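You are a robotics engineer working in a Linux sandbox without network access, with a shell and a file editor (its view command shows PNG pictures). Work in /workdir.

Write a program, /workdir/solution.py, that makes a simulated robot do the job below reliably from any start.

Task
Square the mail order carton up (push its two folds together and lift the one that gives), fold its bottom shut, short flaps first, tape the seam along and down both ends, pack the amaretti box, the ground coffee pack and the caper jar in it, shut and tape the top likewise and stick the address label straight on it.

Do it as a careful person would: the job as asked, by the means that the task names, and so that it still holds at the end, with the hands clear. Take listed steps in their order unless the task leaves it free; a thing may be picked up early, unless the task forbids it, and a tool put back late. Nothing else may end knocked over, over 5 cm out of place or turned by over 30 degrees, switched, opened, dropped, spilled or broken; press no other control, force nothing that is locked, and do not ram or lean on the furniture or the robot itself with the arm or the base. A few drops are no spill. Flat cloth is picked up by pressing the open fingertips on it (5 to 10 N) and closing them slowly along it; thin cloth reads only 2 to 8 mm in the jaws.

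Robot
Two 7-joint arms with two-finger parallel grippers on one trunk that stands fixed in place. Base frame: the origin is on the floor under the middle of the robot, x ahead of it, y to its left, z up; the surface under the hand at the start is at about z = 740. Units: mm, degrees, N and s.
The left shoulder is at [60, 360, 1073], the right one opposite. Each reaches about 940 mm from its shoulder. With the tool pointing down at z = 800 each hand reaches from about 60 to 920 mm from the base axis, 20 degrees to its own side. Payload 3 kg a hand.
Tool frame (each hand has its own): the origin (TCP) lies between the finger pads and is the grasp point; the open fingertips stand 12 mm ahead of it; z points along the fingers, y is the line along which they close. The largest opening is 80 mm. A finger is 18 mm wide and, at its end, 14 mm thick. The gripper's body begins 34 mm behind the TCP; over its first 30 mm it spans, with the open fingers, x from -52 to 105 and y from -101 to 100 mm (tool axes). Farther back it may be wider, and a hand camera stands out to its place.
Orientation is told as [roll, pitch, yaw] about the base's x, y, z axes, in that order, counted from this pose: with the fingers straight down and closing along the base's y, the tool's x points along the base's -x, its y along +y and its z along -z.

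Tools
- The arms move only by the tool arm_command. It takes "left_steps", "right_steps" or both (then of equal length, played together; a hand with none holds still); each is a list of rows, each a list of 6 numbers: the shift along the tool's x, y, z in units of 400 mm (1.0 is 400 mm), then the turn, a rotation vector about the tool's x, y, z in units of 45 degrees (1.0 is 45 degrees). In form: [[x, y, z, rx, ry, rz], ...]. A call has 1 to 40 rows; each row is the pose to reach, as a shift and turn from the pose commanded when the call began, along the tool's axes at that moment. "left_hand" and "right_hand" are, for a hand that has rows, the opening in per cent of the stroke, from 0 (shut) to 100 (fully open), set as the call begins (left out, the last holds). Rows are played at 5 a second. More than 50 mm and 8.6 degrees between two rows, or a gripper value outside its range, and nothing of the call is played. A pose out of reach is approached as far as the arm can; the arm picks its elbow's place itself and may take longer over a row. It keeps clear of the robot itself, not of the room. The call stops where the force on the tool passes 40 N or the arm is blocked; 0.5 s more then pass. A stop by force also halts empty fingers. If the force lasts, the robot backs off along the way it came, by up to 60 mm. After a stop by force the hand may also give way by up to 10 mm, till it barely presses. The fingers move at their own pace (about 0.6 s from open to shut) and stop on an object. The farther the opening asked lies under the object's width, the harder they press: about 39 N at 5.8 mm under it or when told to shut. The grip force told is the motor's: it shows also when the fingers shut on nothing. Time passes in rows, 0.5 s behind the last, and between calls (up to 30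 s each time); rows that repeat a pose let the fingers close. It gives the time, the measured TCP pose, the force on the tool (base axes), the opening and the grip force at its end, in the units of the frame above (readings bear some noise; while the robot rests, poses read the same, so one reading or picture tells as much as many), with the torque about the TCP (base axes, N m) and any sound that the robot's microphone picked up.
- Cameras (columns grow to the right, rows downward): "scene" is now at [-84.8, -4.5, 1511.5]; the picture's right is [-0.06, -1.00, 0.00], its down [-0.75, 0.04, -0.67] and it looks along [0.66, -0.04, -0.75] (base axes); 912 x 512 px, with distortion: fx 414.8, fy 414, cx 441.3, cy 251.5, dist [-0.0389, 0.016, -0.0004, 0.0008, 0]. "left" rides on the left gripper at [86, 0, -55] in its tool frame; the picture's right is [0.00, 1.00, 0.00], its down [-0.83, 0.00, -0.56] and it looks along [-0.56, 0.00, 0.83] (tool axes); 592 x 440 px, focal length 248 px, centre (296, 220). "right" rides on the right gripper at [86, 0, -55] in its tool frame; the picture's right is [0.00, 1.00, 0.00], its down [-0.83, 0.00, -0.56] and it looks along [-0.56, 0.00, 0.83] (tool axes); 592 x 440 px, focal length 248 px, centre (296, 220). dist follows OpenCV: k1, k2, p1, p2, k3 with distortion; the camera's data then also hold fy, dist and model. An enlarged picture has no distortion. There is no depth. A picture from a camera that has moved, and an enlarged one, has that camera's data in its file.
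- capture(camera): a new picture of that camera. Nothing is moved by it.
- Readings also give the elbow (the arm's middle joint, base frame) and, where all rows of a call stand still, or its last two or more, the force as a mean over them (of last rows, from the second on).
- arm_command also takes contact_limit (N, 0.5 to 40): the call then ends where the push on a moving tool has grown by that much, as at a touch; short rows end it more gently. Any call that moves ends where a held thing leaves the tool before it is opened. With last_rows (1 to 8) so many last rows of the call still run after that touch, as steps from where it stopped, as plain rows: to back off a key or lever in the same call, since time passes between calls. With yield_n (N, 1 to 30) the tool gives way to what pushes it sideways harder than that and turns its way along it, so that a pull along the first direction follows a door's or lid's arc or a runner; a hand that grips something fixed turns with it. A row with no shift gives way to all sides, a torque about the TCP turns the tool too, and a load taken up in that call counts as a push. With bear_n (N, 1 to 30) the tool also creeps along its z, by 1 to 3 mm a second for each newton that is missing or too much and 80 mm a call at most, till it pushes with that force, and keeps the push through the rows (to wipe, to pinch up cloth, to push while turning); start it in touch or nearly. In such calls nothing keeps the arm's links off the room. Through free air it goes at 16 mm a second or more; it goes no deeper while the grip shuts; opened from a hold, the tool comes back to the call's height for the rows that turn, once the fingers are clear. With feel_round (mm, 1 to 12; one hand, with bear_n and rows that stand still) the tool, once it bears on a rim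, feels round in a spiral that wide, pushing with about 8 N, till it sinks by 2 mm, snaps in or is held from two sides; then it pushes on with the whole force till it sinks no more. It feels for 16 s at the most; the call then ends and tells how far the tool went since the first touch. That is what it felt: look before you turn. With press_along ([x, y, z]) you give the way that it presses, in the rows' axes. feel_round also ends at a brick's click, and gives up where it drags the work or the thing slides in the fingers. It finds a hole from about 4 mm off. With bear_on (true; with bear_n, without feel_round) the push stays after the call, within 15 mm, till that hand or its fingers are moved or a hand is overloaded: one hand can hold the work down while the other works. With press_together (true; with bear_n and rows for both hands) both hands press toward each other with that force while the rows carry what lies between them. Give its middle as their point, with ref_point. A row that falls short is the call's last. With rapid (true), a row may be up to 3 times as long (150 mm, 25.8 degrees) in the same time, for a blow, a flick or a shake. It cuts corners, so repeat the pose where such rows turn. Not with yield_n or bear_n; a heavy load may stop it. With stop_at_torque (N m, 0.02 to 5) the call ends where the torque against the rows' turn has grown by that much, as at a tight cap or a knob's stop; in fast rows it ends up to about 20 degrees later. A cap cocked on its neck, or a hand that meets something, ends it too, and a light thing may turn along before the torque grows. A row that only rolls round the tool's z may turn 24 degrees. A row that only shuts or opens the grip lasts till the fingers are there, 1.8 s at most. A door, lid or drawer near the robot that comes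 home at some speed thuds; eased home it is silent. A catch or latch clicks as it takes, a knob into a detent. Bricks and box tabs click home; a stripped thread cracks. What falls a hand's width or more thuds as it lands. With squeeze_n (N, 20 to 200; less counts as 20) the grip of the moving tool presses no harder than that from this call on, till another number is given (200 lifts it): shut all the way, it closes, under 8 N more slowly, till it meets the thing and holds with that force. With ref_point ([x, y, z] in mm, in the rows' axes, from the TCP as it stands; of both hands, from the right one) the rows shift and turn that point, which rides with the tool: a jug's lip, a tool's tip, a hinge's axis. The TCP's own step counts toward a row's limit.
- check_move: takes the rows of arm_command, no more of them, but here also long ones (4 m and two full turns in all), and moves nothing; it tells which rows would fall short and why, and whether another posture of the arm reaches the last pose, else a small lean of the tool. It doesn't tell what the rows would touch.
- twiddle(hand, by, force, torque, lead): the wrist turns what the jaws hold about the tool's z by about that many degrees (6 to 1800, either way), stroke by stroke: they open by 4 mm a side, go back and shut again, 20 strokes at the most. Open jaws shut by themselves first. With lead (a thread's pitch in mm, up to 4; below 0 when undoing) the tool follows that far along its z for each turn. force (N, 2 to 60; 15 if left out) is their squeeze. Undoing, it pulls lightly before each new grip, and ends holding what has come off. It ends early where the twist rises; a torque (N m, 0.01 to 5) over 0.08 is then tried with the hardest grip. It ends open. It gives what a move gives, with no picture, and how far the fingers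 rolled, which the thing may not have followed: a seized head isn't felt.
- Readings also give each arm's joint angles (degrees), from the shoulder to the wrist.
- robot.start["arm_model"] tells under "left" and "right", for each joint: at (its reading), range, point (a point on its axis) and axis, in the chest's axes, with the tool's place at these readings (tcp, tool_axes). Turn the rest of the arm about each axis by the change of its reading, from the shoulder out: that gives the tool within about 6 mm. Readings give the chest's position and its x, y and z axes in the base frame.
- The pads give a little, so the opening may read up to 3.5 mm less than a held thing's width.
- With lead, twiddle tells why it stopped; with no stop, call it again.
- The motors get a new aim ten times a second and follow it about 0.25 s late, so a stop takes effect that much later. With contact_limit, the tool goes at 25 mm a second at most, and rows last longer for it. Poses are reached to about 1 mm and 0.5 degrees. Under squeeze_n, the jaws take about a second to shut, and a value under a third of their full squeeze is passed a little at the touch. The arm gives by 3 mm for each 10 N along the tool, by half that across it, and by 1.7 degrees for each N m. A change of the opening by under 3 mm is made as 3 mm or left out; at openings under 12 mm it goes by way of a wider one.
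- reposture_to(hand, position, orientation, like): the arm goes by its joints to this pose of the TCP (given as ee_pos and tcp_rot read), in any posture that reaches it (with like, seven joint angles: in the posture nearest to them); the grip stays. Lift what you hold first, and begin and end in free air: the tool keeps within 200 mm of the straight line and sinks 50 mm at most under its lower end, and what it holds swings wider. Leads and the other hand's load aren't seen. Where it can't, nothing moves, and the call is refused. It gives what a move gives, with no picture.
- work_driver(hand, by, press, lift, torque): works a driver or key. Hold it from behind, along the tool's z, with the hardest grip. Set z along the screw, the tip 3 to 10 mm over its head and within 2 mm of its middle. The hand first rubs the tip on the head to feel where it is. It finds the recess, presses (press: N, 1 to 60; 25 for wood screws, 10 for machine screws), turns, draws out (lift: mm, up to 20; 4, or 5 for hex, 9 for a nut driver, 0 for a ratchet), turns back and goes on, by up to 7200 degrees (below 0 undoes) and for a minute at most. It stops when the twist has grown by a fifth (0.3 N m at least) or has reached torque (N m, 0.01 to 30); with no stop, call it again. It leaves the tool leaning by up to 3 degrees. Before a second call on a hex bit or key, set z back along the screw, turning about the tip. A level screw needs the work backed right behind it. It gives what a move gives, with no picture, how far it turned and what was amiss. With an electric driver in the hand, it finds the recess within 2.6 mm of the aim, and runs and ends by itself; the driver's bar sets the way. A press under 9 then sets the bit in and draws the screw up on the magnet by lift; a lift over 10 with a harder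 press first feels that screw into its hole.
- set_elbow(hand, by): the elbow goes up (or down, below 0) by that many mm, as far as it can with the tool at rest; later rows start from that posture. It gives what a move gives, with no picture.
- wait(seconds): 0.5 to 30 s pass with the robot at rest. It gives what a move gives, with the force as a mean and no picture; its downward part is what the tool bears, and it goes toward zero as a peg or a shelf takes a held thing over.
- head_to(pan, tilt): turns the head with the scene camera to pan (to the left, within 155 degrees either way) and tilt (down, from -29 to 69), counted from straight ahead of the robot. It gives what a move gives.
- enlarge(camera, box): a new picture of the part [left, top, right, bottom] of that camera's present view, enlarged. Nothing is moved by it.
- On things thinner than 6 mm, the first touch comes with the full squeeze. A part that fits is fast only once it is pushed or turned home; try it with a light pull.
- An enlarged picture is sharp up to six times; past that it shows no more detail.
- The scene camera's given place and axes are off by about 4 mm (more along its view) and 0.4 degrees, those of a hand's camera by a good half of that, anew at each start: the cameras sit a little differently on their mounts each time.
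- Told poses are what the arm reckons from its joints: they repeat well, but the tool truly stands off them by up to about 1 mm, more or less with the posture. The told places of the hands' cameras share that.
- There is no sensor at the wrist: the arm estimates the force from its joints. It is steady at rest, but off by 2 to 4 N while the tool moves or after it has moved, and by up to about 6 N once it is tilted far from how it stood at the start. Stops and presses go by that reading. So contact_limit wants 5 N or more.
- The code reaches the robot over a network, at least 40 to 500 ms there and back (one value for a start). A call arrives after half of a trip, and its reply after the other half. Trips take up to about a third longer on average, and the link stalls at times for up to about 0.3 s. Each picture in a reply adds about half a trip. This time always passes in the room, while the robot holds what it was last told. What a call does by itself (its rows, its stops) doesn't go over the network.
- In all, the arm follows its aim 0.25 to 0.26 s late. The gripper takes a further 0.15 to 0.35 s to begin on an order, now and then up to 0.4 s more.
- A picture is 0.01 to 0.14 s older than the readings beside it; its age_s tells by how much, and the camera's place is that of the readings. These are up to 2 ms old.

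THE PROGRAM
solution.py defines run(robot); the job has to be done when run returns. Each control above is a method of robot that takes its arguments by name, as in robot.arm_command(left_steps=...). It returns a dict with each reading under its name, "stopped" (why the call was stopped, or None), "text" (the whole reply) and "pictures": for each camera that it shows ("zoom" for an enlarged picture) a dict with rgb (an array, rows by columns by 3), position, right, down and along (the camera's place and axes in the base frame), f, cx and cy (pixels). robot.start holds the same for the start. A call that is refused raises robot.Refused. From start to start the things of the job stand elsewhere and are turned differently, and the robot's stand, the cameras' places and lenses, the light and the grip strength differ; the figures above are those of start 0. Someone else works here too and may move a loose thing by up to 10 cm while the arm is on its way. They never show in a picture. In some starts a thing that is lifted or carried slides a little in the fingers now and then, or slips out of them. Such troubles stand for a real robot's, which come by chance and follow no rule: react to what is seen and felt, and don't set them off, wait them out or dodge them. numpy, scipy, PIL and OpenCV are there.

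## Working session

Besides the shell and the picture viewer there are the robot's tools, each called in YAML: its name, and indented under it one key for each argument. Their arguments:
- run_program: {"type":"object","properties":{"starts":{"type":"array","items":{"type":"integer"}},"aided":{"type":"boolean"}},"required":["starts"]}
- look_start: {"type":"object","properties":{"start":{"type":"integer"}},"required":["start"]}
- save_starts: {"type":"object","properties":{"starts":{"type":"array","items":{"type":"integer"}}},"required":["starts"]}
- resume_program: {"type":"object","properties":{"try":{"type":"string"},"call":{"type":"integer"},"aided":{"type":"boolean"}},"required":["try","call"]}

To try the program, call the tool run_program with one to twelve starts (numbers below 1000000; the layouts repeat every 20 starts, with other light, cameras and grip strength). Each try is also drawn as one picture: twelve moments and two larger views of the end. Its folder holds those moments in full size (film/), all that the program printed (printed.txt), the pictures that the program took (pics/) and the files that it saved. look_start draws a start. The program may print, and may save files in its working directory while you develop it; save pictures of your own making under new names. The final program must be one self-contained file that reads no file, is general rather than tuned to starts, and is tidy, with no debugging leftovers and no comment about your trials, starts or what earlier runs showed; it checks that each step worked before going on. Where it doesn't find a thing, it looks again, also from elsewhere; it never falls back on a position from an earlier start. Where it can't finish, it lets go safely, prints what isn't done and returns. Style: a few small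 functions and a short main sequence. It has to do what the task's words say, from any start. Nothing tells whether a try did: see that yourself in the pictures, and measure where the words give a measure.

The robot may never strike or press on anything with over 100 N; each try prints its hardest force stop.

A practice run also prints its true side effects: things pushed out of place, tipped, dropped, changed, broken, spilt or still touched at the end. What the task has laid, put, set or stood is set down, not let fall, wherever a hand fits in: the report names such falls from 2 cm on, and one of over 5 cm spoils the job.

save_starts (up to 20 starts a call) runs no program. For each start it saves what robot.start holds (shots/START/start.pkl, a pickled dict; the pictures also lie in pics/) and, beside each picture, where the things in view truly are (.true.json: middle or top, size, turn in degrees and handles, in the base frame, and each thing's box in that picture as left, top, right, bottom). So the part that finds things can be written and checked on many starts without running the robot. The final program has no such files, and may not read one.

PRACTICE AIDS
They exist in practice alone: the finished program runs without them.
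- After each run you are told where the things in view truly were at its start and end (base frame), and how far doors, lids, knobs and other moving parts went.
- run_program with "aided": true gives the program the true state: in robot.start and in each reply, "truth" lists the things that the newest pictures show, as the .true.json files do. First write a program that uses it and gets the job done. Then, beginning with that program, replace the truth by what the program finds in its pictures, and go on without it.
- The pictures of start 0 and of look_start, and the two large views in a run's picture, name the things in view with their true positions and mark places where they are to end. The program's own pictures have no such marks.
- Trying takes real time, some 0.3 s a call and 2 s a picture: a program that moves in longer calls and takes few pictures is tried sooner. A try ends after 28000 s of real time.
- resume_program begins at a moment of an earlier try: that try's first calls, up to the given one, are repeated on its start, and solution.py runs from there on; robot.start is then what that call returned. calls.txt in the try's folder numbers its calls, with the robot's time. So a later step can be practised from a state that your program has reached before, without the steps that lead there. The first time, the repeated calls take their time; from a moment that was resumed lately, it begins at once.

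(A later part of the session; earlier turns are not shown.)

```bash
cd /workdir && sed -n 1,420p src/e_steps.py
```

```text
# ---------------------------------------------------------------- the goods

def sight_good(robot, bench, name, hand):
    def finder(picture):
        return find_good(picture, name, within(bench.goods[name], 260))
    bench.goods[name] = search(finder, name, robot, hand, Place(*bench.goods[name].xy, -20 * SIDE[hand]), CARRY + 20)


def pick_good(robot, bench, name, hand):
    """Takes one of the goods by its top. Gives the grasp and the TCP's height in it."""
    _, width, height = GOODS[name][1]
    grasp, _ = choose_grasp(bench, name, hand)
    above = within_reach(hand, grasp, CARRY).pose(0, 0, CARRY)
    for way_to_look in ([above, grasp.pose(0, 0, height + 80)], [above]):
        robot.move(hand, *way_to_look, grip=width + 16)
        if seen := find_good(robot.picture(hand), name, within(bench.goods[name], 20)):
            break
    require(seen is not None, f"the {name} has been moved")
    bench.goods[name] = seen
    grasp, _ = choose_grasp(bench, name, hand)
    over_feeder = gap(bench.feeder_points(), grasp, (-20, 20), (-101, 101)) < 8
    up = max(height + TIP - 16, 46 * over_feeder)
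    robot.move(hand, grasp.pose(0, 0, height + 45))
    touched = robot.move(hand, grasp.pose(0, 0, up), step=5, contact_limit=10)
    require(not touched, f"something is in the way of the {name}")
    robot.grip(GOODS[name][2], hand, squeeze_n=20)
    require(robot.holds(hand), f"the fingers missed the {name}")
    return grasp, up


def set_down(robot, hand, place, up):
    robot.move(hand, place.pose(0, 0, up + 15), step=30)
    robot.move(hand, place.pose(0, 0, up), step=4, contact_limit=8)
    robot.grip(robot.read(hand, "opening") + 12, hand)
    robot.shift(hand, 70 * Z, step=12)


@contextmanager
def carrying(robot, bench, name, hand, high):
    """Lifts one of the goods. After a trouble it is put back, or looked for under the hand if it slipped out."""
    grasp, up = pick_good(robot, bench, name, hand)
    lifted = within_reach(hand, grasp, high).pose(0, 0, high)
    try:
        robot.move(hand, grasp.pose(0, 0, up + 30), step=10)
        robot.move(hand, lifted, step=30)
        yield grasp, up
    except Trouble:
        if robot.holds(hand):
            robot.move(hand, offset(robot.aim[hand], (TABLE + high - robot.aim[hand][0][2]) * Z), lifted, step=20)
            set_down(robot, hand, grasp, up)
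        else:
            bench.goods[name] = Place(*robot.aim[hand][0][:2])
        raise


def park_good(robot, bench, name, zones):
    hand, high = choose_hand(bench.goods[name]), CARRY if bench.upright else 140
    sight_good(robot, bench, name, hand)
    place = choose_parking(bench, name, hand, zones)
    with carrying(robot, bench, name, hand, high) as (grasp, up):
        there = Place(place.x, place.y, SIDE[hand] * place.yaw).moved(-grasp.local(bench.goods[name].world(0 * Z))[0])
        robot.move(hand, within_reach(hand, there, high).pose(0, 0, high), step=30)
        set_down(robot, hand, there, up)
    bench.goods[name] = Place(place.x, place.y, wrap(place.yaw, 180))
    robot.rest(hand)


def make_room(robot, bench):
    """Puts aside those goods that the carton would meet, and slides the flat carton to where it can be opened."""
    def in_the_way(name):
        points = good_points(name, bench.goods[name])
        room = choose_grasp(bench, name, LEFT, boxed=True)[1], spare_reach(LEFT, bench.goods[name])
        return min(*room, *(gap(points, *zone) for zone in zones)) < 6

    bench.spot = choose_stand(bench, room_to_pack, yaws=[15])
    bench.taping = choose_stand(bench, room_to_tape, yaws=[16, 24])
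    movable = list(GOODS) * 2
    for tolerance in range(1, 14):
        bench.carton = sight_flat_carton(robot, bench.carton)
        flat = choose_flat_place(bench, tolerance)
        zones = opening_zones(bench.carton, flat) + [(bench.carton, (-188, 188), (-134, 134))]
        zones += [(place, (-190, 190), (-125, 125)) for place in between(flat, Place(*bench.spot.xy, 90), 4)]
        zones += [(bench.taping, (-135, 135), (-135, 135))]
        if waiting := list(filter(in_the_way, movable)):
            name = max(waiting, key=lambda name: choose_grasp(bench, name, LEFT)[1])
            robot.rest(RIGHT)
            attempt(park_good, robot, bench, name, zones)
            movable.remove(name)
        elif flat == bench.carton:
            return
        else:
            slide_flat_carton(robot, bench.carton, flat.moved(yaw=0.15 * (flat.yaw - bench.carton.yaw)))
            bench.carton = flat
    raise Trouble("the flat carton won't slide")


# ---------------------------------------------------------------- setting the carton up

def slide_flat_carton(robot, start, end):
    """Presses on the carton and moves it in small loops, in which it follows the fingers' turn."""
    robot.move(RIGHT, start.pose(-20, 0, 150), start.pose(-20, 0, 40), grip=78)
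    robot.move(RIGHT, start.pose(-20, 0, 10), step=3, contact_limit=6)
    up = robot.aim[RIGHT][0][2] - TABLE
    places = between(start, end, 33)
    loops = [place.pose(-20 + 8 * sin(45 * k), 8 - 8 * cos(45 * k), up) for k, place in enumerate(places)]
    robot.move(RIGHT, *loops[:1] * 5, *loops, step=20, bear_n=10)
    robot.shift(RIGHT, 80 * Z, step=20)


def sight_lying_carton(robot, bench):
    """Tells how far the carton's walls are up."""
    return sight_shape(robot, bench, lying_shape, ([2], [20], [35]), 360)[0]


def push_folds_together(robot, bench):
    """Pushes the two folds together and lifts the right one, till the walls stand."""
    catch = 6.3  # the height at which the right fingertips' edge gets between the two layers

    def at_fold(hand, out, angle, up=0):
        if hand == LEFT:
            lean = np.interp(angle, (35, 50), (10, 24))
            return from_side(frame, hand, 0, out, 0.7 + 9 * sin(lean) + up, lean)
        inward, rise = 152 * (cos(2) - cos(angle)), 152 * (sin(angle) - sin(2))
        return from_side(frame, hand, 0, out - inward, catch + rise + up, 10)

    for _ in range(6):
        bench.carton = sight_flat_carton(robot, bench.carton)
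        frame = bench.carton.moved(yaw=-90)
        robot.both(at_fold, (204, 2, 300), (204, 2, 75), grip=60)
        robot.both(at_fold, (204, 2, 18), step=12)
        robot.both(at_fold, (204, 2), (190, 2), (190, 9), (184, 9), step=2.5)
        robot.both(at_fold, (184, 12), (186, 16), (190, 25), (192, 35), step=6)
        push = (robot.force(LEFT) - robot.read(RIGHT, "ft_force")) @ frame.axes[:, 1] / 2
        if 3 < push < 17:
            break
        robot.both(at_fold, (190, 20), (190, 4), (204, 4), step=6)
        robot.both(at_fold, (215, 4, 300))
        robot.rest(LEFT)
        catch += 0.9 if push > 9 else -0.9
    else:
        raise Trouble("the carton's fold does not give")
    robot.both(at_fold, *[(192, angle) for angle in range(38, 83, 4)], step=11)
    robot.shift(RIGHT, frame.axes @ (0, -12, 12), step=4)
    robot.shift(RIGHT, frame.axes @ (0, -80, 30), step=8)
    robot.shift(LEFT, frame.axes @ (0, 20, 100), step=20)
    robot.rest(LEFT)


def open_carton(robot, bench):
    if sight_lying_carton(robot, bench) < 18:
        push_folds_together(robot, bench)
    require(sight_lying_carton(robot, bench) > 18, "the carton fell flat again")


def stand_carton_up(robot, bench):
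    """Lifts the carton by its upper bottom flap and stands it at the spot, bottom up."""
    shear = sight_lying_carton(robot, bench)
    lying, standing = bench.carton, Place(*bench.spot.xy, 90)
    up = 2 * WIDTH * sin(shear) + 6
    robot.rest(RIGHT)

    def pinch(place, across, up, lean):
        return place.pose(-5, across, up, yaw=180, roll=-lean)

    def way_in(lean):
        return [pinch(lying, 171, up + 54, lean), pinch(lying, 159, up + 9, lean), pinch(lying, 117, up, lean)]

    robot.move(LEFT, pinch(lying, 140, 260, 25), grip=48)
    lean = next((lean for lean in (55, 49) if robot.reaches(LEFT, *way_in(lean))), 43)
    robot.move(LEFT, *way_in(lean), step=12)
    require(robot.grip(0, LEFT, squeeze_n=200) > 1, "the fingers missed the flap")
    back, hanging = -WIDTH * sin(shear), pinch(within_reach(LEFT, lying, 268), 0, 268, 0)
    robot.move(LEFT, pinch(lying, 111, up + 74, lean - 10), hanging, pinch(standing, back, 268, 0), step=12)
    robot.move(LEFT, pinch(standing, back, 249, 0), step=4, contact_limit=8)
    robot.grip(30, LEFT)
    robot.shift(LEFT, 60 * Z, step=15)
    robot.rest(LEFT)
    bench.carton = standing
    sight_carton(robot, bench, 28)


def square_carton(robot, bench):
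    """Shears the carton past square by its short flaps and back, so that it stays square."""
    start, _, _ = sight_carton(robot, bench, 28)
    first = bench.carton
    inset = 15 * cos(start)  # towards the blunt corners, where a finger has room
    aside = np.clip(19 - 41 * sin(start) / cos(start), 3, 9)  # sets the inner fingers midway between the flaps

    def pinch(hand, shear, up, aside=0):
        place = Place(first.x, first.y, first.yaw - (shear - start) / 7)
        flap = place.moved(SIDE[hand] * (LENGTH - 1), 0, shear + 180)
        return flap.pose(SIDE[hand] * inset, SIDE[hand] * aside, up)

    robot.both(pinch, (start, 320, aside), grip=24)
    robot.both(pinch, (start, 285, aside), step=20)
    require(not robot.both(pinch, (start, 243, aside), step=5, contact_limit=8), "a finger met the edge of a flap")
    robot.both(pinch, (start, 243), grip=0)
    require(robot.grip(0, LEFT, RIGHT, squeeze_n=200) > 1, "the fingers missed a short flap")
    robot.both(pinch, *[(shear, 255) for shear in (*np.linspace(start, 140, 20), *np.linspace(135, 90, 9))], step=10)
    robot.both(pinch, (90, 245), step=4)
    robot.grip(30, LEFT, RIGHT)
    robot.both(pinch, (90, 320), step=20)
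    robot.rest(LEFT)
    bench.carton = first.moved(yaw=(start - 90) / 7)
    require(sight_carton(robot, bench)[0] > 76, "the carton did not stay square")


def move_by_flap(robot, bench, goal, short):
    """Unless the carton stands at the goal, lifts it there by its left long flap. short: its short flaps' fold."""
    def is_there():
        return within(goal, 15)(bench.carton) and abs(bench.carton.yaw - goal.yaw) < 6

    def pinch(place, up):
        return place.pose(WIDTH * cos(shear), WIDTH * sin(shear), up, yaw=180)

    shear, _, _ = sight_carton(robot, bench, 85, short)
    if is_there():
        return
    robot.rest(RIGHT)
    there = goal if short else goal.moved(WIDTH * (cos(80) - cos(shear)))  # open walls spring back once they hang
    robot.move(LEFT, pinch(bench.carton, 320), pinch(bench.carton, 290), grip=30)
    require(not robot.move(LEFT, pinch(bench.carton, 245), step=5, contact_limit=8), "a finger met the edge of a flap")
    require(robot.grip(0, LEFT) > 1, "the fingers missed the long flap")
    robot.move(LEFT, pinch(bench.carton, 263), pinch(there, 263), step=8)
    robot.move(LEFT, pinch(there, 247), step=4, contact_limit=8)
    robot.grip(30, LEFT)
    robot.shift(LEFT, 60 * Z, step=15)
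    robot.rest(LEFT)
    bench.carton = goal
    sight_carton(robot, bench, 80, short)
    require(is_there(), "the carton is off its place")


# ---------------------------------------------------------------- flaps

def left_hands_end(box, margin=0):
    """1 if the left hand reaches the carton's far end, else -1."""
    return 1 if spare_reach(LEFT, box, 189) > margin - 70 else -1


def stroke_short_flaps(robot, bench, deep):
    """Each hand's inner finger strokes one short flap in; deep: far enough for it to stay below level."""
    box = bench.carton

    def stroke(hand, end, up, out=3):
        return from_side(box, hand, left_hands_end(box) * SIDE[hand] * (end + 54), out, bench.rim - 4 + up, 18)

    robot.both(stroke, (100, 130, 150), grip=80)
    robot.both(stroke, (143, 70, 90), (130, 62), (130, 42), step=20)
    inside = [(68, -3), (72, -28), (80, -37), (92, -37)] if deep else [(64, -12)]
    robot.both(stroke, (90, 46), (70, 31), (62, 10), *inside, step=6)
    robot.both(stroke, *[(70, -33), (66, -18)] * deep, (64, 30), step=8)
    robot.both(stroke, (90, 110), (90, 130, 150), step=25)


def on_long_flap(box, hand, rim, fold):
    """The pose that holds that side's long flap folded in so far, pushing from outside."""
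    radius, clear = np.clip(56 - fold / 4, 45, 56), 2 + 9 * abs(cos(40 + fold))
    out, up = WIDTH - radius * sin(fold) + clear * cos(fold), radius * cos(fold) + clear * sin(fold)
    return from_side(box, hand, 0, out, rim + up, 40)


def push_long_flaps(robot, bench, hands, folds, step=6):
    paths = {hand: [on_long_flap(bench.carton, hand, bench.rim, fold) for fold in folds] for hand in hands}
    robot.play(paths, step)


def release_long_flaps(robot, bench):
    push_long_flaps(robot, bench, SIDE, range(80, 19, -10), step=12)
    robot.both(lambda hand: from_side(bench.carton, hand, 0, 130, bench.rim + 120, 40), (), step=20)
    robot.rest(LEFT)
    require(sight_carton(robot, bench, short=90, long=40)[2] > 25, "the long flaps sprang back")


def fold_short_bottom_flaps(robot, bench):
    """Where the right hand has to take the far end, the carton points straight ahead, so the arms don't cross."""
    place = bench.taping if left_hands_end(bench.taping, margin=10) > 0 else Place(*bench.taping.xy, 6)
    move_by_flap(robot, bench, place, short=0)
    stroke_short_flaps(robot, bench, deep=True)
    robot.rest(LEFT)
    shear, short, _ = sight_carton(robot, bench, short=95)
    require(short > 75 and abs(shear - 90) < 7, "the short flaps did not stay down")


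def fold_long_bottom_flaps(robot, bench):
    move_by_flap(robot, bench, bench.taping, short=95)
    box, rim = bench.carton, bench.rim
    robot.both(lambda hand: from_side(box, hand, 0, 140, rim + 130, 40), (), grip=80)
    robot.both(lambda hand: from_side(box, hand, 0, 100, rim + 58, 40), (), step=25)
    push_long_flaps(robot, bench, SIDE, range(0, 93, 4))
    release_long_flaps(robot, bench)


def splay_top(robot, bench):
    """Creases the long top flaps outward, so that a hand can reach into the carton."""
    sight_carton(robot, bench)
    box = bench.carton

    def inside(hand, out, up):
        return from_side(box, hand, 0, out, WALL + up, 25)

    def arc(angle):
        clear = 2 + 9 * abs(cos(angle - 25))
        return WIDTH + 58 * sin(angle) - clear * cos(angle), 58 * cos(angle) + clear * sin(angle)

    robot.both(inside, (170, 150), grip=40)
    robot.both(inside, (130, 130), (52, 100), step=25)
    robot.both(inside, (52, 58), *map(arc, range(0, 106, 5)), step=7)
    robot.both(inside, *map(arc, range(100, 39, -10)), (120, 130), step=15)
    robot.rest(LEFT)
    require(sight_carton(robot, bench, long=-52)[2] < -35, "the long flaps sprang back")


def fold_top(robot, bench):
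    """The left hand's body keeps the short flaps down till the first long flap covers them."""
    sight_carton(robot, bench, long=-52)
    box = bench.carton
    stroke_short_flaps(robot, bench, deep=False)

    def get_under(hand):
        robot.move(hand, from_side(box, hand, 0, 190, 220, 40), from_side(box, hand, 0, 175, 130, 40), step=20, grip=80)

    robot.move(LEFT, box.pose(0, 35, 220, yaw=-90), grip=0)
    robot.move(LEFT, box.pose(0, 35, 130, yaw=-90), step=15)
    robot.move(LEFT, box.pose(0, 35, 74, yaw=-90), step=4)
    robot.rest(RIGHT)
    get_under(RIGHT)
    push_long_flaps(robot, bench, [RIGHT], range(-70, 41, 5))
    robot.move(LEFT, box.pose(0, 45, 100, yaw=-90), box.pose(0, 55, 220, yaw=-90), step=10)
    push_long_flaps(robot, bench, [RIGHT], range(45, 96, 5))
    get_under(LEFT)
    push_long_flaps(robot, bench, [LEFT], range(-70, 96, 5))
    release_long_flaps(robot, bench)


# ---------------------------------------------------------------- tape

GUN_GRIP = (-40, -16, 29)  # where the handle is held, in the lying gun's coordinates
ROLLER = (181, 34, 0)  # from the roller's axis to there: along the handle, and towards the roll
HANDLE_END = (294, 34, 0)


def propped(pose):
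    """The pose pitched so that the handle's end lies against the hand, and the gun can't swing in the fingers."""
    return pose[0], pose[1] @ turn(Y, -18)


def handy(gun):
    """The gun's place, or the nearest one at which the hand reaches the front of its handle."""
    way = gun.world(GUN_GRIP)[:2] - SHOULDER[RIGHT]
    return Place(*(gun.xy - way * max(0, 1 - 830 / np.linalg.norm(way))), gun.yaw)


def sight_gun(robot, near):
    return search(lambda picture: find_gun(picture, within(near, 350)), "tape gun", robot, RIGHT, near.moved(-40), 280)


def grasp_gun(robot, grasp, squeeze=200):
    """Tells how thick the handle is between the fingers."""
    robot.move(RIGHT, offset(grasp, 180 * Z), offset(grasp, 60 * Z), grip=58)
    require(not robot.move(RIGHT, grasp, step=5, contact_limit=12), "something is in the way of the tape gun")
    thickness = robot.grip(0, RIGHT, squeeze_n=squeeze)
    require(18 < thickness < 42, "the fingers missed the tape gun's handle")
    return thickness


def release_gun(robot):
    robot.grip(52, RIGHT)
    robot.shift(RIGHT, 60 * Z, step=15)


def drag_gun(robot, start, end):
    """Slides the gun over the table by the rear of its handle."""
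    grasp_gun(robot, propped(start.moved(-85).pose(*GUN_GRIP)))
    robot.shift(RIGHT, np.r_[end.xy - start.xy, 0], step=8)
    release_gun(robot)


def swing_gun(robot, end, there, roll):
    """Lets the gun hang from its handle's end, rolls it about the leaning fingers and lays it there."""
    def over(nose, slope):
        return there.pose(nose - 285 * cos(slope), -16, 29 + 285 * sin(slope), yaw=roll, pitch=-30)

    robot.move(RIGHT, within_reach(RIGHT, end, 330).pose(0, 0, 330), there.pose(-80, -16, 330), step=15)
    robot.move(RIGHT, *[there.pose(-80, -16, 330, yaw, pitch=-30) for yaw in (0, roll)], step=15)
    robot.move(RIGHT, *[over(-30, slope) for slope in range(80, 34, -5)], over(153, 0), step=8)


def pull_gun_clear(robot, bench, handle):
    """Drags the gun away from the carton, by that part of its handle where the hand has most room."""
    def room(grasp):
        wrist = 160 - abs(wrap(grasp.yaw - MID_YAW[RIGHT]))
        return min(body_room(bench.carton_points(), grasp), spare_reach(RIGHT, grasp) + 25, wrist)

    grasp = max((handle.moved(along, yaw=yaw) for along in range(-45, 46, 10) for yaw in (0, 180)), key=room)
    require(room(grasp) > 0, "the tape gun lies too close to the carton")
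    grasp_gun(robot, grasp.pose(0, 0, 26), squeeze=20)
    robot.shift(RIGHT, (-40, -130, 0), step=8)
    bench.stray_gun = Place(*bench.stray_gun.xy + (-40, -130), handle.yaw)


def sight_stray_gun(robot, bench):
    """Gives the handle's place and tells if the gun lies on its plate."""
    def finder(picture):
        handle = find_gun_handle(picture, within(bench.stray_gun, 350))
        return handle and (handle, find_gun(picture, within(handle, 190)) is not None)

    for _ in range(2):  # the second look is from over the handle, which may slope
        viewpoint = Place(*bench.stray_gun.xy, wrap(bench.stray_gun.yaw, 180, 20)).moved(-70)
        handle, on_plate = search(finder, "tape gun", robot, RIGHT, viewpoint, 280)
        bench.stray_gun = handle.moved(87)
    return handle, on_plate


def right_stray_gun(robot, bench):
    """Brings the gun that slipped out round till it lies free and on its plate, nose ahead."""
    for _ in range(4):
        handle, on_plate = sight_stray_gun(robot, bench)
```

```bash
cd /workdir && sed -n 421,810p src/e_steps.py; cat src/f_main.py; cat dev.py
```

```text
        end, backward = Place(*handle.moved(-45).xy, wrap(handle.yaw, 180, 20)), abs(wrap(handle.yaw - 20)) > 90
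        if min(body_room(bench.carton_points(), grasp) for grasp in (end, handle.moved(45))) < 15:
            pull_gun_clear(robot, bench, handle)
        elif on_plate and not backward:
            return
        elif grasp_gun(robot, end.pose(0, 0, 23), squeeze=20) > 28:  # it stands on edge
            homeward = -np.sign(end.local((*SHOULDER[RIGHT], 0))[1])
            robot.move(RIGHT, end.pose(0, 0, 65), end.pose(0, 0, 65, roll=40 * homeward), step=6)
        else:
            bench.stray_gun = Place(*handy(bench.gun).xy, -30)
            swing_gun(robot, end, bench.stray_gun, 180 * (on_plate == backward))
        release_gun(robot)
        robot.rest(RIGHT)


def take_gun(robot, bench):
    place = sight_gun(robot, bench.stray_gun or bench.gun)
    if not bench.stray_gun:
        bench.gun = place
    if handy(place) != place:
        drag_gun(robot, place, handy(place))
        place = sight_gun(robot, handy(place))
    grasp_gun(robot, propped(place.pose(*GUN_GRIP)))
    require(shows_handle(robot.picture(RIGHT), place), "the tape gun has been moved")


def return_gun(robot, bench):
    grasp = propped(handy(bench.gun).pose(*GUN_GRIP))
    robot.move(RIGHT, offset(grasp, 130 * Z), offset(grasp, 30 * Z))
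    robot.move(RIGHT, grasp, step=4, contact_limit=10)
    release_gun(robot)
    bench.stray_gun = None
    if handy(bench.gun) != bench.gun:
        drag_gun(robot, handy(bench.gun), bench.gun)
    robot.rest(RIGHT)


@contextmanager
def using_gun(robot, bench):
    """Lifts the tape gun and lays it back, also after a trouble. If it slips out, it is looked for under the hand."""
    take_gun(robot, bench)
    try:
        robot.shift(RIGHT, 70 * Z, step=10)
        yield
        return_gun(robot, bench)
    except Trouble:
        if robot.holds(RIGHT):
            robot.rest(LEFT)
            robot.shift(RIGHT, (0, -150, 120), step=20)
            return_gun(robot, bench)
        else:
            bench.stray_gun = Place(*robot.aim[RIGHT][0][:2])
        raise


def hold_long_flaps(robot, bench):
    """The left hand straddles the seam and wipes both long flaps down; the right one looks from the side."""
    box, rim = bench.carton, bench.rim
    robot.move(LEFT, box.pose(-70, 0, rim + 130), box.pose(-70, 0, rim + 85), grip=80)
    robot.call("set_elbow", hand=LEFT, by=80)  # takes the forearm out of the right elbow's way
    robot.move(LEFT, box.pose(-70, 0, rim + 56), step=6)
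    for fold in range(50, 91, 10):
        out, up = WIDTH - 60 * sin(fold) + 2 * cos(fold), 60 * cos(fold) + 2 * sin(fold) + TIP - 3 * (fold == 90)
        robot.move(LEFT, box.pose(-70, 0, rim + up), step=4, grip=2 * out)
    robot.move(RIGHT, box.pose(30, -170, rim + 190, yaw=90))
    picture, shut = robot.picture(RIGHT), carton_shape(90, 90, 90, bench.upright)
    seen, _, match = picture.fit(picture.carton_mask(bench.upright), lambda: shut, box)
    require(match > 0.75 and distance(seen.xy, box.xy) < 15, "the long flaps did not go down")


class Roller:
    """Leads the gun's roller round the carton: its places are (along, up from the top, the handle's tilt, across)."""

    def __init__(self, robot, box, rim):
        self.robot, self.box, self.top = robot, box, rim + 2
        self.felt = np.zeros(3)  # the carton's offset from where it was seen, in its own axes

    def pose(self, along, up, tilt, across=0):
        return self.box.pose(*self.felt + (along, across, self.top + up), yaw=-90, roll=90, pitch=-tilt)

    def grasp(self, place):
        return propped(offset(self.pose(*place), tool=ROLLER))

    def reaches(self, *places):
        """Tells if the arm gets there, with the handle's end clear of the arm's own column."""
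        ends = [offset(self.pose(*place), tool=HANDLE_END)[0][:2] for place in places]
        return distance(ends, SHOULDER[RIGHT]).min() > 78 and self.robot.reaches(RIGHT, *map(self.grasp, places))

    def roll(self, *places, step=4):
        self.robot.move(RIGHT, *map(self.grasp, places), step=step)

    def push(self, place, outward):
        """Goes there and tells the carton's push, from the wrist's force and torque together."""
        self.roll(place)
        way = self.box.axes @ outward
        lever = np.cross(self.pose(*place)[0] - self.robot.aim[RIGHT][0], way) / 1000
        force, torque = self.robot.read(RIGHT, "ft_force"), self.robot.read(RIGHT, "ft_torque")
        return (force @ way + 50 * torque @ lever) / (1 + 50 * lever @ lever)

    def press(self, outward, clear, give, *places):
        """Creeps up to a face from so far off, then goes deeper from place to place till it presses firmly.
        give is how far the gun yields in the hand for a newton."""
        self.felt += clear * outward
        pushes = []
        while len(pushes) < 4 or pushes[-1] < np.mean(pushes[:3]) + 2:
            require(len(pushes) < 20, "the roller does not meet the carton")
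            self.felt -= 1.5 * outward
            pushes.append(self.push(places[0], outward))
        for place in places:
            self.felt -= give * np.clip(np.mean(pushes[:3]) + 5.5 - pushes[-1], 0, 2.2) * outward
            pushes.append(self.push(place, outward))


def run_tape(robot, box, rim):
    """Rolls tape up the far end, along the seam and down the near end, and cuts it."""
    roller = Roller(robot, box, rim)
    roller.roll((40, 80 - rim, 45, -280), (40, 50, 30, -230), (110, 45, 10, -60), (140, 25, 0), step=30)
    roller.roll((140, -48, 0), step=12)
    roller.press(X, 17, 1.6, *[(116, up, 0) for up in (-48, -48, -48, -48, -48, -38, -27, -15)])
    roller.roll((116, 0, 0), (117, 7, 3), (114, 14, 6))
    roller.felt *= 0
    roller.roll((103, 20, 10))
    roller.press(Z, 12, 0.7, *[(along, 10, 10) for along in (103, 103, 103, 103, 97, 91, 85)])
    roller.roll((70, 9, 10), step=5)
    robot.shift(LEFT, 30 * Z, step=5)
    robot.shift(LEFT, box.axes @ (0, 170, 60), step=25, grip=80)
    roller.roll((-80, 9, 12), step=5)
    robot.move(LEFT, from_side(box, LEFT, 30, 82, rim + 53, 40))
    robot.move(LEFT, from_side(box, LEFT, 30, 52, rim + 18, 40), step=10)
    robot.move(LEFT, from_side(box, LEFT, 30, 52, rim + 1, 40), step=2)
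    roller.roll((-116, 10, 11), (-124, 14, 11), (-136, 11, 11), (-136, -4, 15), (-136, -10, 50))
    # The flatter the gun lies, the harder it can press without prising the fingers apart.
    tilt = next((tilt for tilt in (74, 68, 62, 56) if roller.reaches((-149, -9, tilt), (-125, -49, tilt))), 50)
    roller.press(-X, 19, 1, *[(-122, up, tilt) for up in (-9, -9, -9, -17, -25, -33, -41, -49, -49)])
    roller.roll((-122, -50, 42), (-124, -50, 36), (-128, -50, 27))
    robot.shift(RIGHT, box.axes @ (-20, 0, 0), step=4)
    robot.shift(RIGHT, (-10, -70, 20), step=10)
    robot.shift(LEFT, (0, 20, 30), step=8)
    robot.shift(RIGHT, (0, -150, 60))
    robot.rest(LEFT)


def is_taped(robot, bench):
    """Looks at the strip from above and from beyond each end, where it has to stand out from the wall."""
    sight_carton(robot, bench, short=90, long=90)
    box, rim = bench.carton, bench.rim
    seam, ends = box.world(block(range(-100, 101, 5), (-8, 8), [rim + 4])), []
    covered = robot.picture(RIGHT).shows("tape", seam)
    for end, yaw in ((-1, 0), (1, 180)):
        robot.move(RIGHT, box.pose(end * 110, 0, rim + 150, yaw))
        picture = robot.picture(RIGHT)
        covered |= picture.shows("tape", seam)
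        strip, wall = (picture.tones_at(box.world(block([end * 115], (-out, out), range(rim - 12, rim - 32, -2))))
                       for out in (8, 45))
        ends.append(distance(strip[:, :2], wall[:, :2]) > 0.055)
    return min(part.mean() for part in (covered, *ends)) > 0.8


def tape_seam(robot, bench):
    if bench.stray_gun:
        right_stray_gun(robot, bench)
    sight_carton(robot, bench, short=90, long=40)
    robot.rest(RIGHT)
    hold_long_flaps(robot, bench)
    with using_gun(robot, bench):
        run_tape(robot, bench.carton, bench.rim)
    require(is_taped(robot, bench), "the tape does not cover the seam and both ends")


# ---------------------------------------------------------------- turning over and packing

def quarter_turn(robot, start, end, tip, grasp, axes):
    """Squeezes the carton between the hands at grasp (along and up from its middle) and tips it away from the robot."""
    places = between(start, end, 91)

    def squeeze(hand, angle, clear, lift):
        tipped = places[angle].axes @ turn(Y, angle)
        middle = places[angle].world((middle_height(tip + angle) + lift) * Z)
        return middle + tipped @ (grasp[0], SIDE[hand] * (91.8 + clear), grasp[1]), tipped @ axes[hand]

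    robot.both(squeeze, (0, 40, 30), grip=40)
    robot.both(squeeze, (0, 10, 0), step=20)
    robot.both(squeeze, (0, -4, 0), (0, -4, 12), step=3)
    robot.both(squeeze, *[(angle, -4, 12) for angle in range(5, 91, 5)], step=20)
    push = robot.read(LEFT, "ft_force") - robot.read(RIGHT, "ft_force")
    require(push[1] > 5, "the carton slipped from between the hands")
    robot.both(squeeze, (90, -4, 1), (90, 10, 1), step=3)
    robot.both(squeeze, (90, 40, 30), step=25)


def sight_tipped_carton(robot, bench):
    """Tells how far the carton has been tipped from bottom up: 0, 90 or 180."""
    return sight_shape(robot, bench, tipped_shape, ([90], [180 * bench.upright]), 470)[0]


def turn_over(robot, bench):
    """Tips the carton onto its far end and on onto its bottom; it ends on its spot."""
    tip = sight_tipped_carton(robot, bench)
    box, spot, origin = bench.carton, bench.spot, Place(0, 0)
    if tip < 180:
        robot.both(lambda hand: from_side(box, hand, -68, 170, 290, 40), ())
        if tip < 90:
            near = box.moved(-68)  # the squeeze turns the carton about this point, to where the wrists can follow
            box = Place(near.x, near.y, min(near.yaw, 20)).moved(68)
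            axes = {hand: from_side(origin, hand, 0, 0, 0, 82)[1] for hand in SIDE}
            quarter_turn(robot, box, spot, 0, (-68, 75), axes)
            box = bench.carton = spot
        bench.upright = True
        axes = {hand: turn(Y, -90) @ from_side(origin, hand, 0, 0, 0, 78)[1] @ turn(Z, 180) for hand in SIDE}
        quarter_turn(robot, box, spot, 90, (-15.5, 68), axes)
        robot.both(lambda hand: (spot.world((30, SIDE[hand] * 170, 230)), robot.aim[hand][1]), ())
        robot.both(lambda hand: spot.pose(0, SIDE[hand] * 230, 300), ())
        robot.rest(LEFT)
    require(sight_tipped_carton(robot, bench) == 180, "the carton is not upright")


PACKING = {  # the hand's (along, across, yaw) as it passes the flaps' tips and at the end, and its last height
    "amaretti box": ((-38, 15, -180), (-57, 15, -180), 77),
    "ground coffee pack": ((38, 15, 0), (60, 15, 0), 77),
    "caper jar": ((3, -20, -45), (3, -41, -90), 69),
}


def is_packed(robot, bench, name):
    """Looks into the carton for one of the goods that was last held over it."""
    box, (colour, size, _) = bench.carton, GOODS[name]
    along, across, _ = box.local(bench.goods[name].world(0 * Z))
    if abs(along) > LENGTH or abs(across) > WIDTH:
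        return False
    robot.move(LEFT, box.pose(along, across, CARRY, PACKING[name][1][2]))
    floor = box.world(block(range(-100, 101, 4), range(-64, 65, 4), [size[2] + 7]))
    return robot.picture(LEFT).shows(colour, floor).sum() * 4 ** 2 > 0.2 * size[0] * size[1]


def lower_into_carton(robot, bench, name):
    entry, end, low = PACKING[name]

    def at(where, up):
        return bench.carton.pose(*where[:2], up, where[2])

    with carrying(robot, bench, name, LEFT, CARRY):
        robot.move(LEFT, offset(at(entry, CARRY), 150 * bench.carton.axes[:, 1]), at(entry, CARRY), at(entry, 185))
        robot.move(LEFT, at(entry, 135), at(end, 118), at(end, low), step=5, contact_limit=15)
        require(robot.aim[LEFT][0][2] < TABLE + low + 14, f"the {name} does not go into the carton")
    robot.grip(robot.read(LEFT, "opening") + 9, LEFT, bear_n=12)
    bench.goods[name] = bench.carton.moved(*end[:2])
    robot.shift(LEFT, 60 * Z, step=12)


def pack_good(robot, bench, name):
    if is_packed(robot, bench, name):
        return
    sight_good(robot, bench, name, choose_hand(bench.goods[name]))
    if min(choose_grasp(bench, name, LEFT)[1], spare_reach(LEFT, bench.goods[name])) < -5:
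        park_good(robot, bench, name, [(bench.carton, (-130, 130), (-160, 160))])
    robot.rest(LEFT)
    sight_carton(robot, bench, long=-52)
    robot.rest(RIGHT)
    lower_into_carton(robot, bench, name)
    require(is_packed(robot, bench, name), f"the {name} is not in the carton")


def pack_goods(robot, bench):
    robot.rest(RIGHT)
    for name in list(bench.goods):
        attempt(pack_good, robot, bench, name)
        del bench.goods[name]
    robot.rest(LEFT)


def slide_carton(robot, bench, there):
    """Takes the packed carton between the hands and slides it sideways."""
    def beside(hand, place, out, up):
        return from_side(place, hand, 0, out, up, 25)

    robot.both(beside, (bench.carton, 140, 230), grip=80)
    robot.both(beside, (bench.carton, 105, 90), step=20)
    robot.both(beside, (bench.carton, 86.5, 90), (there, 86.5, 90), (there, 105, 95), step=6)
    robot.both(beside, (there, 140, 230), step=25)
    robot.rest(LEFT)
    bench.carton = there


def push_carton(robot, bench, by):
    """Pushes the packed carton lengthwise by its end."""
    def behind(out, up):
        return from_side(bench.carton.moved(yaw=-90 * np.sign(by)), RIGHT, 0, out, up, 12)

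    robot.move(RIGHT, behind(142, 230), grip=80)
    robot.move(RIGHT, behind(142, 100), step=15)
    robot.move(RIGHT, behind(122 - abs(by), 100), behind(142 - abs(by), 100), step=6)
    robot.shift(RIGHT, 130 * Z, step=25)
    bench.carton = bench.carton.moved(by)


def slide_to_taping_place(robot, bench):
    sight_carton(robot, bench, short=90, long=40)
    along = bench.taping.local(bench.carton.world(0 * Z))[0]
    slide_carton(robot, bench, bench.taping.moved(along))
    if abs(along) > 12:
        push_carton(robot, bench, -along)
    sight_carton(robot, bench, short=90, long=40)
    require(within(bench.taping, 25)(bench.carton), "the carton is off its place")


# ---------------------------------------------------------------- the label

def clear_the_feeder(robot, bench):
    """Pushes the carton to the right as far as the hand needs to get at the label."""
    sight_carton(robot, bench, short=90, long=90)
    for shift in range(0, 200, 10):
        there = bench.carton.moved(0, -shift)
        points = bench.carton_points() - shift * there.axes[:, 1]
        room = min(gap(points, bench.label, (-235, -57), (-50, 50)), gap(points, bench.label, (-150, -57), (-115, 0)))
        if room > 10 or gap(bench.gun_points(), there, (-114, 114), (-78, 78)) < 30:
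            break
    if shift:
        slide_carton(robot, bench, there)
        sight_carton(robot, bench, short=90, long=90)


def peel_label(robot, bench):
    def finder(picture):
        return find_label(picture, within(bench.label, 200))
    bench.label = search(finder, "label", robot, RIGHT, bench.label.moved(-40), 270)

    def pinch(along, up):
        return bench.label.pose(along, 0, up, yaw=90, pitch=-40)

    robot.move(RIGHT, bench.carton.pose(-60, -60, 320, yaw=90), pinch(-125, 260), pinch(-115, 150), grip=30)
    robot.move(RIGHT, pinch(-83, 99), step=15)
    robot.move(RIGHT, pinch(-53, 80), step=4)
    robot.move(RIGHT, pinch(-48, 86), step=3, grip=16)
    robot.move(RIGHT, pinch(-41, 100), step=3)
    robot.grip(0, RIGHT, squeeze_n=20)
    robot.move(RIGHT, pinch(-60, 107), pinch(-82, 130), pinch(-85, 160), step=5)
    robot.move(RIGHT, pinch(-85, 250), step=15)


def lay_label(robot, box):
    """Lays the label lengthwise on the left half of the top, from its far end, which the left hand pins down."""
    def held(along, up):
        return box.pose(along, 36, WALL + up, yaw=90, pitch=-30)

    def pin(out, up):
        return from_side(box.moved(46, 58, -10), LEFT, 0, out, WALL + up, 45)

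    robot.move(RIGHT, held(10, 142), step=25)
    robot.move(RIGHT, held(10, 105), held(2, 94), held(-12, 79), held(-26, 60), held(-35, 44), held(-40, 32), step=4)
    robot.move(LEFT, pin(190, 150), pin(85, 80), grip=0)
    robot.move(LEFT, pin(23, 30), pin(0, 18), step=20)
    robot.move(LEFT, pin(0, 5.4), step=3)
    robot.grip(16, RIGHT)
    robot.move(RIGHT, held(-56, 32), step=3)
    with suppress(OutOfReach):
        robot.move(RIGHT, held(-85, 57), step=8)
        robot.move(RIGHT, box.pose(-85, -20, 270, yaw=90), step=25)
    robot.rest(RIGHT)
    robot.shift(LEFT, 25 * Z, step=8)
    robot.rest(LEFT)


def press_label(robot, label):
    robot.move(RIGHT, label.pose(0, 0, WALL + 90), grip=0)
    for along in (40, 0, -40):
        robot.move(RIGHT, label.pose(along, 0, WALL + 30), step=20)
        robot.move(RIGHT, label.pose(along, 0, WALL + TIP - 1), label.pose(along, 0, WALL + 30), step=3)


def label_on_carton(robot, box):
    robot.move(RIGHT, box.pose(0, 36, 330))
    return find_label(robot.picture(RIGHT), within(box, 90), WALL + 4)


def stick_label(robot, bench):
    if label_on_carton(robot, bench.carton) is None:
        clear_the_feeder(robot, bench)
        peel_label(robot, bench)
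        lay_label(robot, bench.carton)
    label = label_on_carton(robot, bench.carton)
    require(label is not None, "the label is not on the carton")
    require(abs(wrap(label.yaw - bench.carton.yaw, 180)) < 8, "the label is not straight")
    press_label(robot, label)
    robot.rest(RIGHT)


# ---------------------------------------------------------------- the job

STEPS = (make_room, open_carton, stand_carton_up, square_carton, fold_short_bottom_flaps, fold_long_bottom_flaps,
         tape_seam, turn_over, splay_top, pack_goods, fold_top, slide_to_taping_place, tape_seam, stick_label)


def attempt(step, robot, *arguments):
    """Does a step; after a trouble, the hands let go and it begins again with a new look."""
    for _ in range(6):
        try:
            return step(robot, *arguments)
        except Trouble as trouble:
            print(f"{step.__name__}: {trouble}")
            robot.let_go()
    raise GivenUp


def run(controls):
    robot, to_do = Robot(controls), list(STEPS)
    try:
        bench = attempt(survey, robot)
        while to_do:
            attempt(to_do[0], robot, bench)
            to_do.pop(0)
    except GivenUp:
        print("Not done:", ", ".join(step.__name__.replace("_", " ") for step in to_do))


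# ================================================================ development overlay
import json as _json, pickle as _pickle, time as _time, traceback as _tb
np.set_printoptions(precision=1, suppress=True, linewidth=200)
_log = open('log.txt', 'w')
def _p(*a): print(*a, file=_log, flush=True)
class _Spy:
    def __init__(s, c):
        s.c = c; s.start = c.start; s.n = 0; s.T = {}; s.pics = {}; s.Refused = c.Refused; s.note(c.start); s.n = CALL0; s.last = c.start
    def note(s, r):
        s.n += 1
        if r.get('pictures'):
            s.now = {t['name'].replace('mail order carton ', ''): t for t in r.get('truth') or []}
            s.T.update(s.now); s.pics[s.n] = s.now
        return r
    def __getattr__(s, name):
        def call(**kw):
            r = s.note(getattr(s.c, name)(**kw))
            if name in ('arm_command', 'wait', 'reposture_to', 'set_elbow'):
                s.last = r
                hs = [h for h in SIDE if h + '_steps' in kw or h == kw.get('hand')] or list(SIDE)
                fr = [f for f in _tb.extract_stack()[:-1] if f.name not in ('call', 'play', 'move', 'shift', 'both', 'grip', 'force', 'roll', '_pu', 'push_long_flaps', 'carry_good', '__enter__', '__exit__', 'push', '_play', 'press')][-1]
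                _p('[%d] %s:%d t=%.0f' % (s.n, fr.name + '-REPOSTURE' * (name == 'reposture_to'), fr.lineno, r['clock']), ' | '.join('%s p%s r%s F%s T%s o%.1f g%d e%d' % (h[0], np.array(r[h + '_ee_pos']), np.array(r[h + '_tcp_rot']).round().astype(int), np.array(r[h + '_ft_force']), (100 * np.array(r[h + '_ft_torque'])).round().astype(int), r[h + '_opening'], r[h + '_finger_force'], r[h + '_elbow'][2]) for h in hs), np.round(r[hs[0] + '_joint angles']).astype(int) if fr.name in ('rest', 'hold_long_flaps') else '', (r['stopped'] or '')[:120])
            elif name in ('capture', 'enlarge'):
                _p('[%d] picture %s' % (s.n, kw['camera']), s.carton(s.now), s.gun(s.now))
                d = dict(list(r['pictures'].values())[-1] if name == 'enlarge' else r['pictures'][kw['camera']]); f = 'p%03d_%s' % (s.n, kw['camera'])
                cv2.imwrite(f + '.png', d.pop('rgb')[:, :, 2::-1]); _json.dump(d, open(f + '.json', 'w'), default=lambda v: np.asarray(v).tolist())
            return r
        return call
    def gun(s, T):
        t = T.get('red tape gun')
        return 'gun%s y%d t%d h%s' % (t['centre'], t['yaw'], t['tilt'], t['handles'][0]) if t and t['centre'][2] > 775 else ''
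    def carton(s, T):
        o = ['%s=%d' % (''.join(w[0] for w in n.split()), t['now']) for n, t in sorted(T.items()) if 'now' in t]
        if 'left wall' in T and 'right wall' in T:
            a, b = (np.array(T[k]['centre']) for k in ('left wall', 'right wall')); d = a - b
            o.append('C%s yaw %.1f' % ((a + b) / 2, wrap(np.degrees(np.arctan2(d[1], d[0])), 180, 45)))
        elif 'inside' in T: o.append('I%s %s' % (T['inside']['top'], T['inside']['yaw']))
        return ' '.join(o)
_fit = Picture.fit
_search = search
def search(finder, what, robot, hand, near, up):
    found = _search(finder, what, robot, hand, near, up)
    t = robot.controls.now.get({'label': 'address label', 'tape gun': 'red tape gun', 'flat carton': 'mail order carton'}.get(what, what))
    p = found[0] if isinstance(found, tuple) else found
    e = ''
    if t:
        q = Place(*t['centre'][:2], t['yaw']).moved(75 * (what == 'flat carton')); e = 'err %.1f %.1f %.1f' % (p.x - q.x, p.y - q.y, wrap(p.yaw - q.yaw, 90))
    _p('   saw %s (%.1f %.1f %.1f)' % (what, p.x, p.y, p.yaw), found[1] if isinstance(found, tuple) else '', e, 'match %.2f' % Picture.last_match)
    return found
def _fit2(s, *a, **k):
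    r = _fit(s, *a, **k); Picture.last_match = r[2]; Picture.last = r[0]; return r
Picture.fit = _fit2; Picture.last_match = 0
def run(controls):
    spy = _Spy(controls)
    if FROM:
        def _first(c):
            f = '/workdir/runs/%s/pics/000_%s' % (FROM[0], c); d = _json.load(open(f + '.json')); d['rgb'] = cv2.imread(f + '.png')[:, :, ::-1]; d.setdefault('f', d.get('fx')); return d
        spy.start = {**spy.start, 'pictures': {c: _first(c) for c in ('scene', 'left', 'right')}}
    robot = Robot(spy); t0 = _time.time(); names = [s.__name__ for s in STEPS]; name = 'survey'
    try:
        if FROM:
            d = _pickle.load(open('/workdir/runs/%s/after_%s.pkl' % (FROM[0], FROM[1]), 'rb'))
            P = lambda v: Place(*v) if isinstance(v, tuple) else {k: P(x) for k, x in v.items()} if isinstance(v, dict) else v
            robot.camera_error = d.pop('camera_error', robot.camera_error); d.pop('dropped_gun', None)
            bench = Bench(**{k: P(v) for k, v in d.items()})
        else: bench = attempt(survey, robot); _p('camera error', robot.camera_error[RIGHT], 'front', bench.front)
        for step in STEPS[names.index(FROM[1]) + 1 if FROM else 0:]:
            name = step.__name__; _p('==', name)
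            DO(step, robot, bench)
            U = lambda v: (v.x, v.y, v.yaw) if isinstance(v, Place) else {k: U(x) for k, x in v.items()} if isinstance(v, dict) else v
            _pickle.dump({'camera_error': robot.camera_error, **{k: U(v) for k, v in vars(bench).items()}}, open('after_%s.pkl' % name, 'wb'))
            if name == 'make_room': _p('   spot', bench.spot, 'taping', bench.taping)
            _p('-- done', name, 'at call', spy.n)
            if name == UNTIL: break
        print('reached', name, 'call', spy.n)
    except Exception as e:
        _p(_tb.format_exc()); print('FAILED in', name, 'call', spy.n, repr(e)[:200])
        try: robot.picture('scene')
        except Exception: pass
    _json.dump(spy.pics, open('truth.json', 'w'))
    print('clock', spy.last['clock'], 'real %.0f s' % (_time.time() - t0))
def DO(step, robot, bench): attempt(step, robot, bench) if RETRY else step(robot, bench)
RETRY = True
_let_go = Robot.let_go
def _lg(s):
    _p('!! TROUBLE', _tb.format_exc().strip().split('\n')[-1][:200]); s.picture('scene'); _let_go(s)
Robot.let_go = _lg
_share = Picture.shows
def _sh(s, c, p):
    v = _share(s, c, p); _p('   shows %s %.2f (%d)' % (c, v.mean(), v.sum())); return v
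Picture.shows = _sh
_hold = hold_long_flaps
def hold_long_flaps(robot, bench):
    try: _hold(robot, bench)
    finally: _p('   held at (%.1f %.1f %.1f) match %.2f' % (Picture.last.x, Picture.last.y, Picture.last.yaw, Picture.last_match))
_push = Roller.push
def _pu(s, place, outward):
    v = _push(s, place, outward); _p('   push %.1f at' % v, place, s.felt); return v
Roller.push = _pu
def tape_bottom(robot, bench): tape_seam(robot, bench)
def tape_top(robot, bench): tape_seam(robot, bench)
STEPS = STEPS[:6] + (tape_bottom,) + STEPS[7:12] + (tape_top,) + STEPS[13:]
```

```bash
cd /workdir && cat tmask.py tflat.py off.py; ls runs/103_start127/p3[12]*; ls runs/103_start113/ | head -30; grep -n "TROUBLE" runs/103_start113/log.txt runs/103_start117/log.txt runs/103_start127/log.txt | cut -c1-200
```

```text
import sys, json, cv2, numpy as np
from main import *
def load(f):
    d = json.load(open(f[:-4] + '.json')); d['rgb'] = cv2.imread(f)[:, :, ::-1]
    return Picture(d, 'scene' not in f)
if __name__ == '__main__':
    rows = []
    for f in sys.argv[2:]:
        p = load(f); im = cv2.imread(f); mk = p.carton_mask(sys.argv[1] == '1')
        o = im.copy(); o[mk] = (0.5 * o[mk] + (0, 0, 127)).astype(np.uint8)
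        rows.append(np.hstack([im[:300], o[:300]]))
    cv2.imwrite('v/m.png', np.vstack(rows))
import sys, json, cv2, numpy as np
from main import *
def load(f):
    d = json.load(open(f[:-4] + '.json')); d['rgb'] = cv2.imread(f)[:, :, ::-1]
    if 'f' not in d: d['f'] = d['fx']
    return Picture(d, 'scene' not in f), cv2.imread(f)
out=[]
for f in sys.argv[1:]:
    p, im = load(f)
    for o in p.blobs('card')[:2]:
        pl, l, w = p.footprint(o, 8); print(f, pl, round(l), round(w), p.fit(p.mask('card'), lambda: lying_shape(2), Place(pl.x, pl.y, wrap(pl.yaw,180,80)))[2])
    m = np.dstack([p.mask('card')*255, p.mask('carton')*255, p.mask('carton')*255]).astype(np.uint8)
    out.append(np.hstack([cv2.resize(im,(592,440)), cv2.resize(m,(592,440))]))
cv2.imwrite('v/m.png', np.vstack(out))
"""offline helpers for plain (no overlay) runs"""
import json, glob, os, numpy as np, cv2
import main as m
from main import *
def pic(run, n, cam=None):
    f = glob.glob('runs/%s/pics/%03d_%s.png' % (run, n, cam or '*'))[0]
    d = json.load(open(f[:-4] + '.json')); d['rgb'] = cv2.imread(f)[:, :, ::-1]
    if 'f' not in d: d['f'] = d['fx']
    return Picture(d, 'scene' not in f)
def nums(run, cam): return sorted(int(os.path.basename(f)[:3]) for f in glob.glob('runs/%s/pics/*_%s.png' % (run, cam)))
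def bench_of(run):
    p = pic(run, [n for n in nums(run, 'scene') if n][0], 'scene')
    front, left, _ = find_table(p)
    on = lambda q: front < q.x < front + 620 and -1000 < q.y < left
    rough = find_flat_carton(p, on)
    r = [n for n in nums(run, 'right') if n]
    a, b = [c for c in (find_flat_carton(pic(run, n, 'right'), within(rough, 200)) for n in r[:4]) if c][:2]
    carton = Place(*(a.xy + b.xy) / 2, a.yaw)
    rays = [q.world(8 * Z) - p.origin for q in (rough, carton)]
    err = np.cross(*rays) / np.prod(np.linalg.norm(rays, axis=1))
    p.axes = p.axes @ Rotation.from_rotvec(err).as_matrix().T
    goods = {n: find_good(p, n, lambda q: on(q) and q.y > carton.y) for n in GOODS}
    be = Bench(*find_table(p), carton, find_gun(p, lambda q: on(q) and q.y < carton.y), find_label(p, on), goods)
    be.spot = choose_stand(be, room_to_pack, yaws=[15]); be.taping = choose_stand(be, room_to_tape, yaws=[16, 24])
    return be
def fake(run, step, call, **kw):
    """writes the pickle and log line that a dev resume needs"""
    import pickle
    b = bench_of(run); p = pic(run, [n for n in nums(run, 'scene') if n][0], 'scene')
    r = [n for n in nums(run, 'right') if n]
    a, c = [c for c in (find_flat_carton(pic(run, n, 'right'), within(b.carton, 200)) for n in r[:4]) if c][:2]
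    ce = {LEFT: np.zeros(3), RIGHT: np.r_[a.xy - c.xy, 0] / 2 @ DOWN}
    for k, v in kw.items(): setattr(b, k, v)
    U = lambda v: (v.x, v.y, v.yaw) if isinstance(v, Place) else {k: U(x) for k, x in v.items()} if isinstance(v, dict) else v
    pickle.dump({'camera_error': ce, **{k: U(v) for k, v in vars(b).items()}}, open('runs/%s/after_%s.pkl' % (run, step), 'wb'))
    open('runs/%s/log.txt' % run, 'w').write('-- done %s at call %d\n' % (step, call)); print(ce, b.gun)
runs/103_start127/p317_left.json
runs/103_start127/p317_left.png
runs/103_start127/p319_left.json
runs/103_start127/p319_left.png
runs/103_start127/p321_left.json
runs/103_start127/p321_left.png
runs/103_start127/p323_left.json
runs/103_start127/p323_left.png
runs/103_start127/p325_left.json
runs/103_start127/p325_left.png
runs/103_start127/p327_left.json
runs/103_start127/p327_left.png
runs/103_start127/p329_left.json
runs/103_start127/p329_left.png
after_fold_long_bottom_flaps.pkl
after_fold_short_bottom_flaps.pkl
after_fold_top.pkl
after_make_room.pkl
after_open_carton.pkl
after_pack_goods.pkl
after_slide_to_taping_place.pkl
after_splay_top.pkl
after_square_carton.pkl
after_stand_carton_up.pkl
after_stick_label.pkl
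after_tape_bottom.pkl
after_tape_top.pkl
after_turn_over.pkl
calls.txt
film
film.png
log.txt
p003_scene.json
p003_scene.png
p005_right.json
p005_right.png
p007_right.json
p007_right.png
p009_right.json
p009_right.png
p012_left.json
p012_left.png
p014_left.json
p014_left.png
runs/103_start113/log.txt:661:!! TROUBLE <run_path>.Trouble: the label is not on the carton
runs/103_start113/log.txt:690:!! TROUBLE <run_path>.Trouble: the label is not to be seen
runs/103_start117/log.txt:403:!! TROUBLE <run_path>.Trouble: the fingers missed the caper jar
runs/103_start117/log.txt:506:!! TROUBLE <run_path>.Trouble: the arm was stopped: stopped in row 23 (right hand): the held thing left the tool; the commanded pose is now the measured one
runs/103_start117/log.txt:553:!! TROUBLE <run_path>.Trouble: the tape gun lies too close to the carton
runs/103_start117/log.txt:573:!! TROUBLE <run_path>.Trouble: the tape gun lies too close to the carton
runs/103_start117/log.txt:593:!! TROUBLE <run_path>.Trouble: the tape gun lies too close to the carton
runs/103_start117/log.txt:613:!! TROUBLE <run_path>.Trouble: the tape gun lies too close to the carton
runs/103_start117/log.txt:633:!! TROUBLE <run_path>.Trouble: the tape gun lies too close to the carton
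runs/103_start127/log.txt:356:!! TROUBLE <run_path>.Trouble: something is in the way of the amaretti box
runs/103_start127/log.txt:398:!! TROUBLE <run_path>.Trouble: the ground coffee pack has been moved
runs/103_start127/log.txt:442:!! TROUBLE <run_path>.Trouble: the caper jar is not to be seen
runs/103_start127/log.txt:462:!! TROUBLE <run_path>.Trouble: the caper jar is not to be seen
runs/103_start127/log.txt:482:!! TROUBLE <run_path>.Trouble: the caper jar is not to be seen
runs/103_start127/log.txt:502:!! TROUBLE <run_path>.Trouble: the caper jar is not to be seen
runs/103_start127/log.txt:522:!! TROUBLE <run_path>.Trouble: the caper jar is not to be seen
runs/103_start127/log.txt:542:!! TROUBLE <run_path>.Trouble: the caper jar is not to be seen
```

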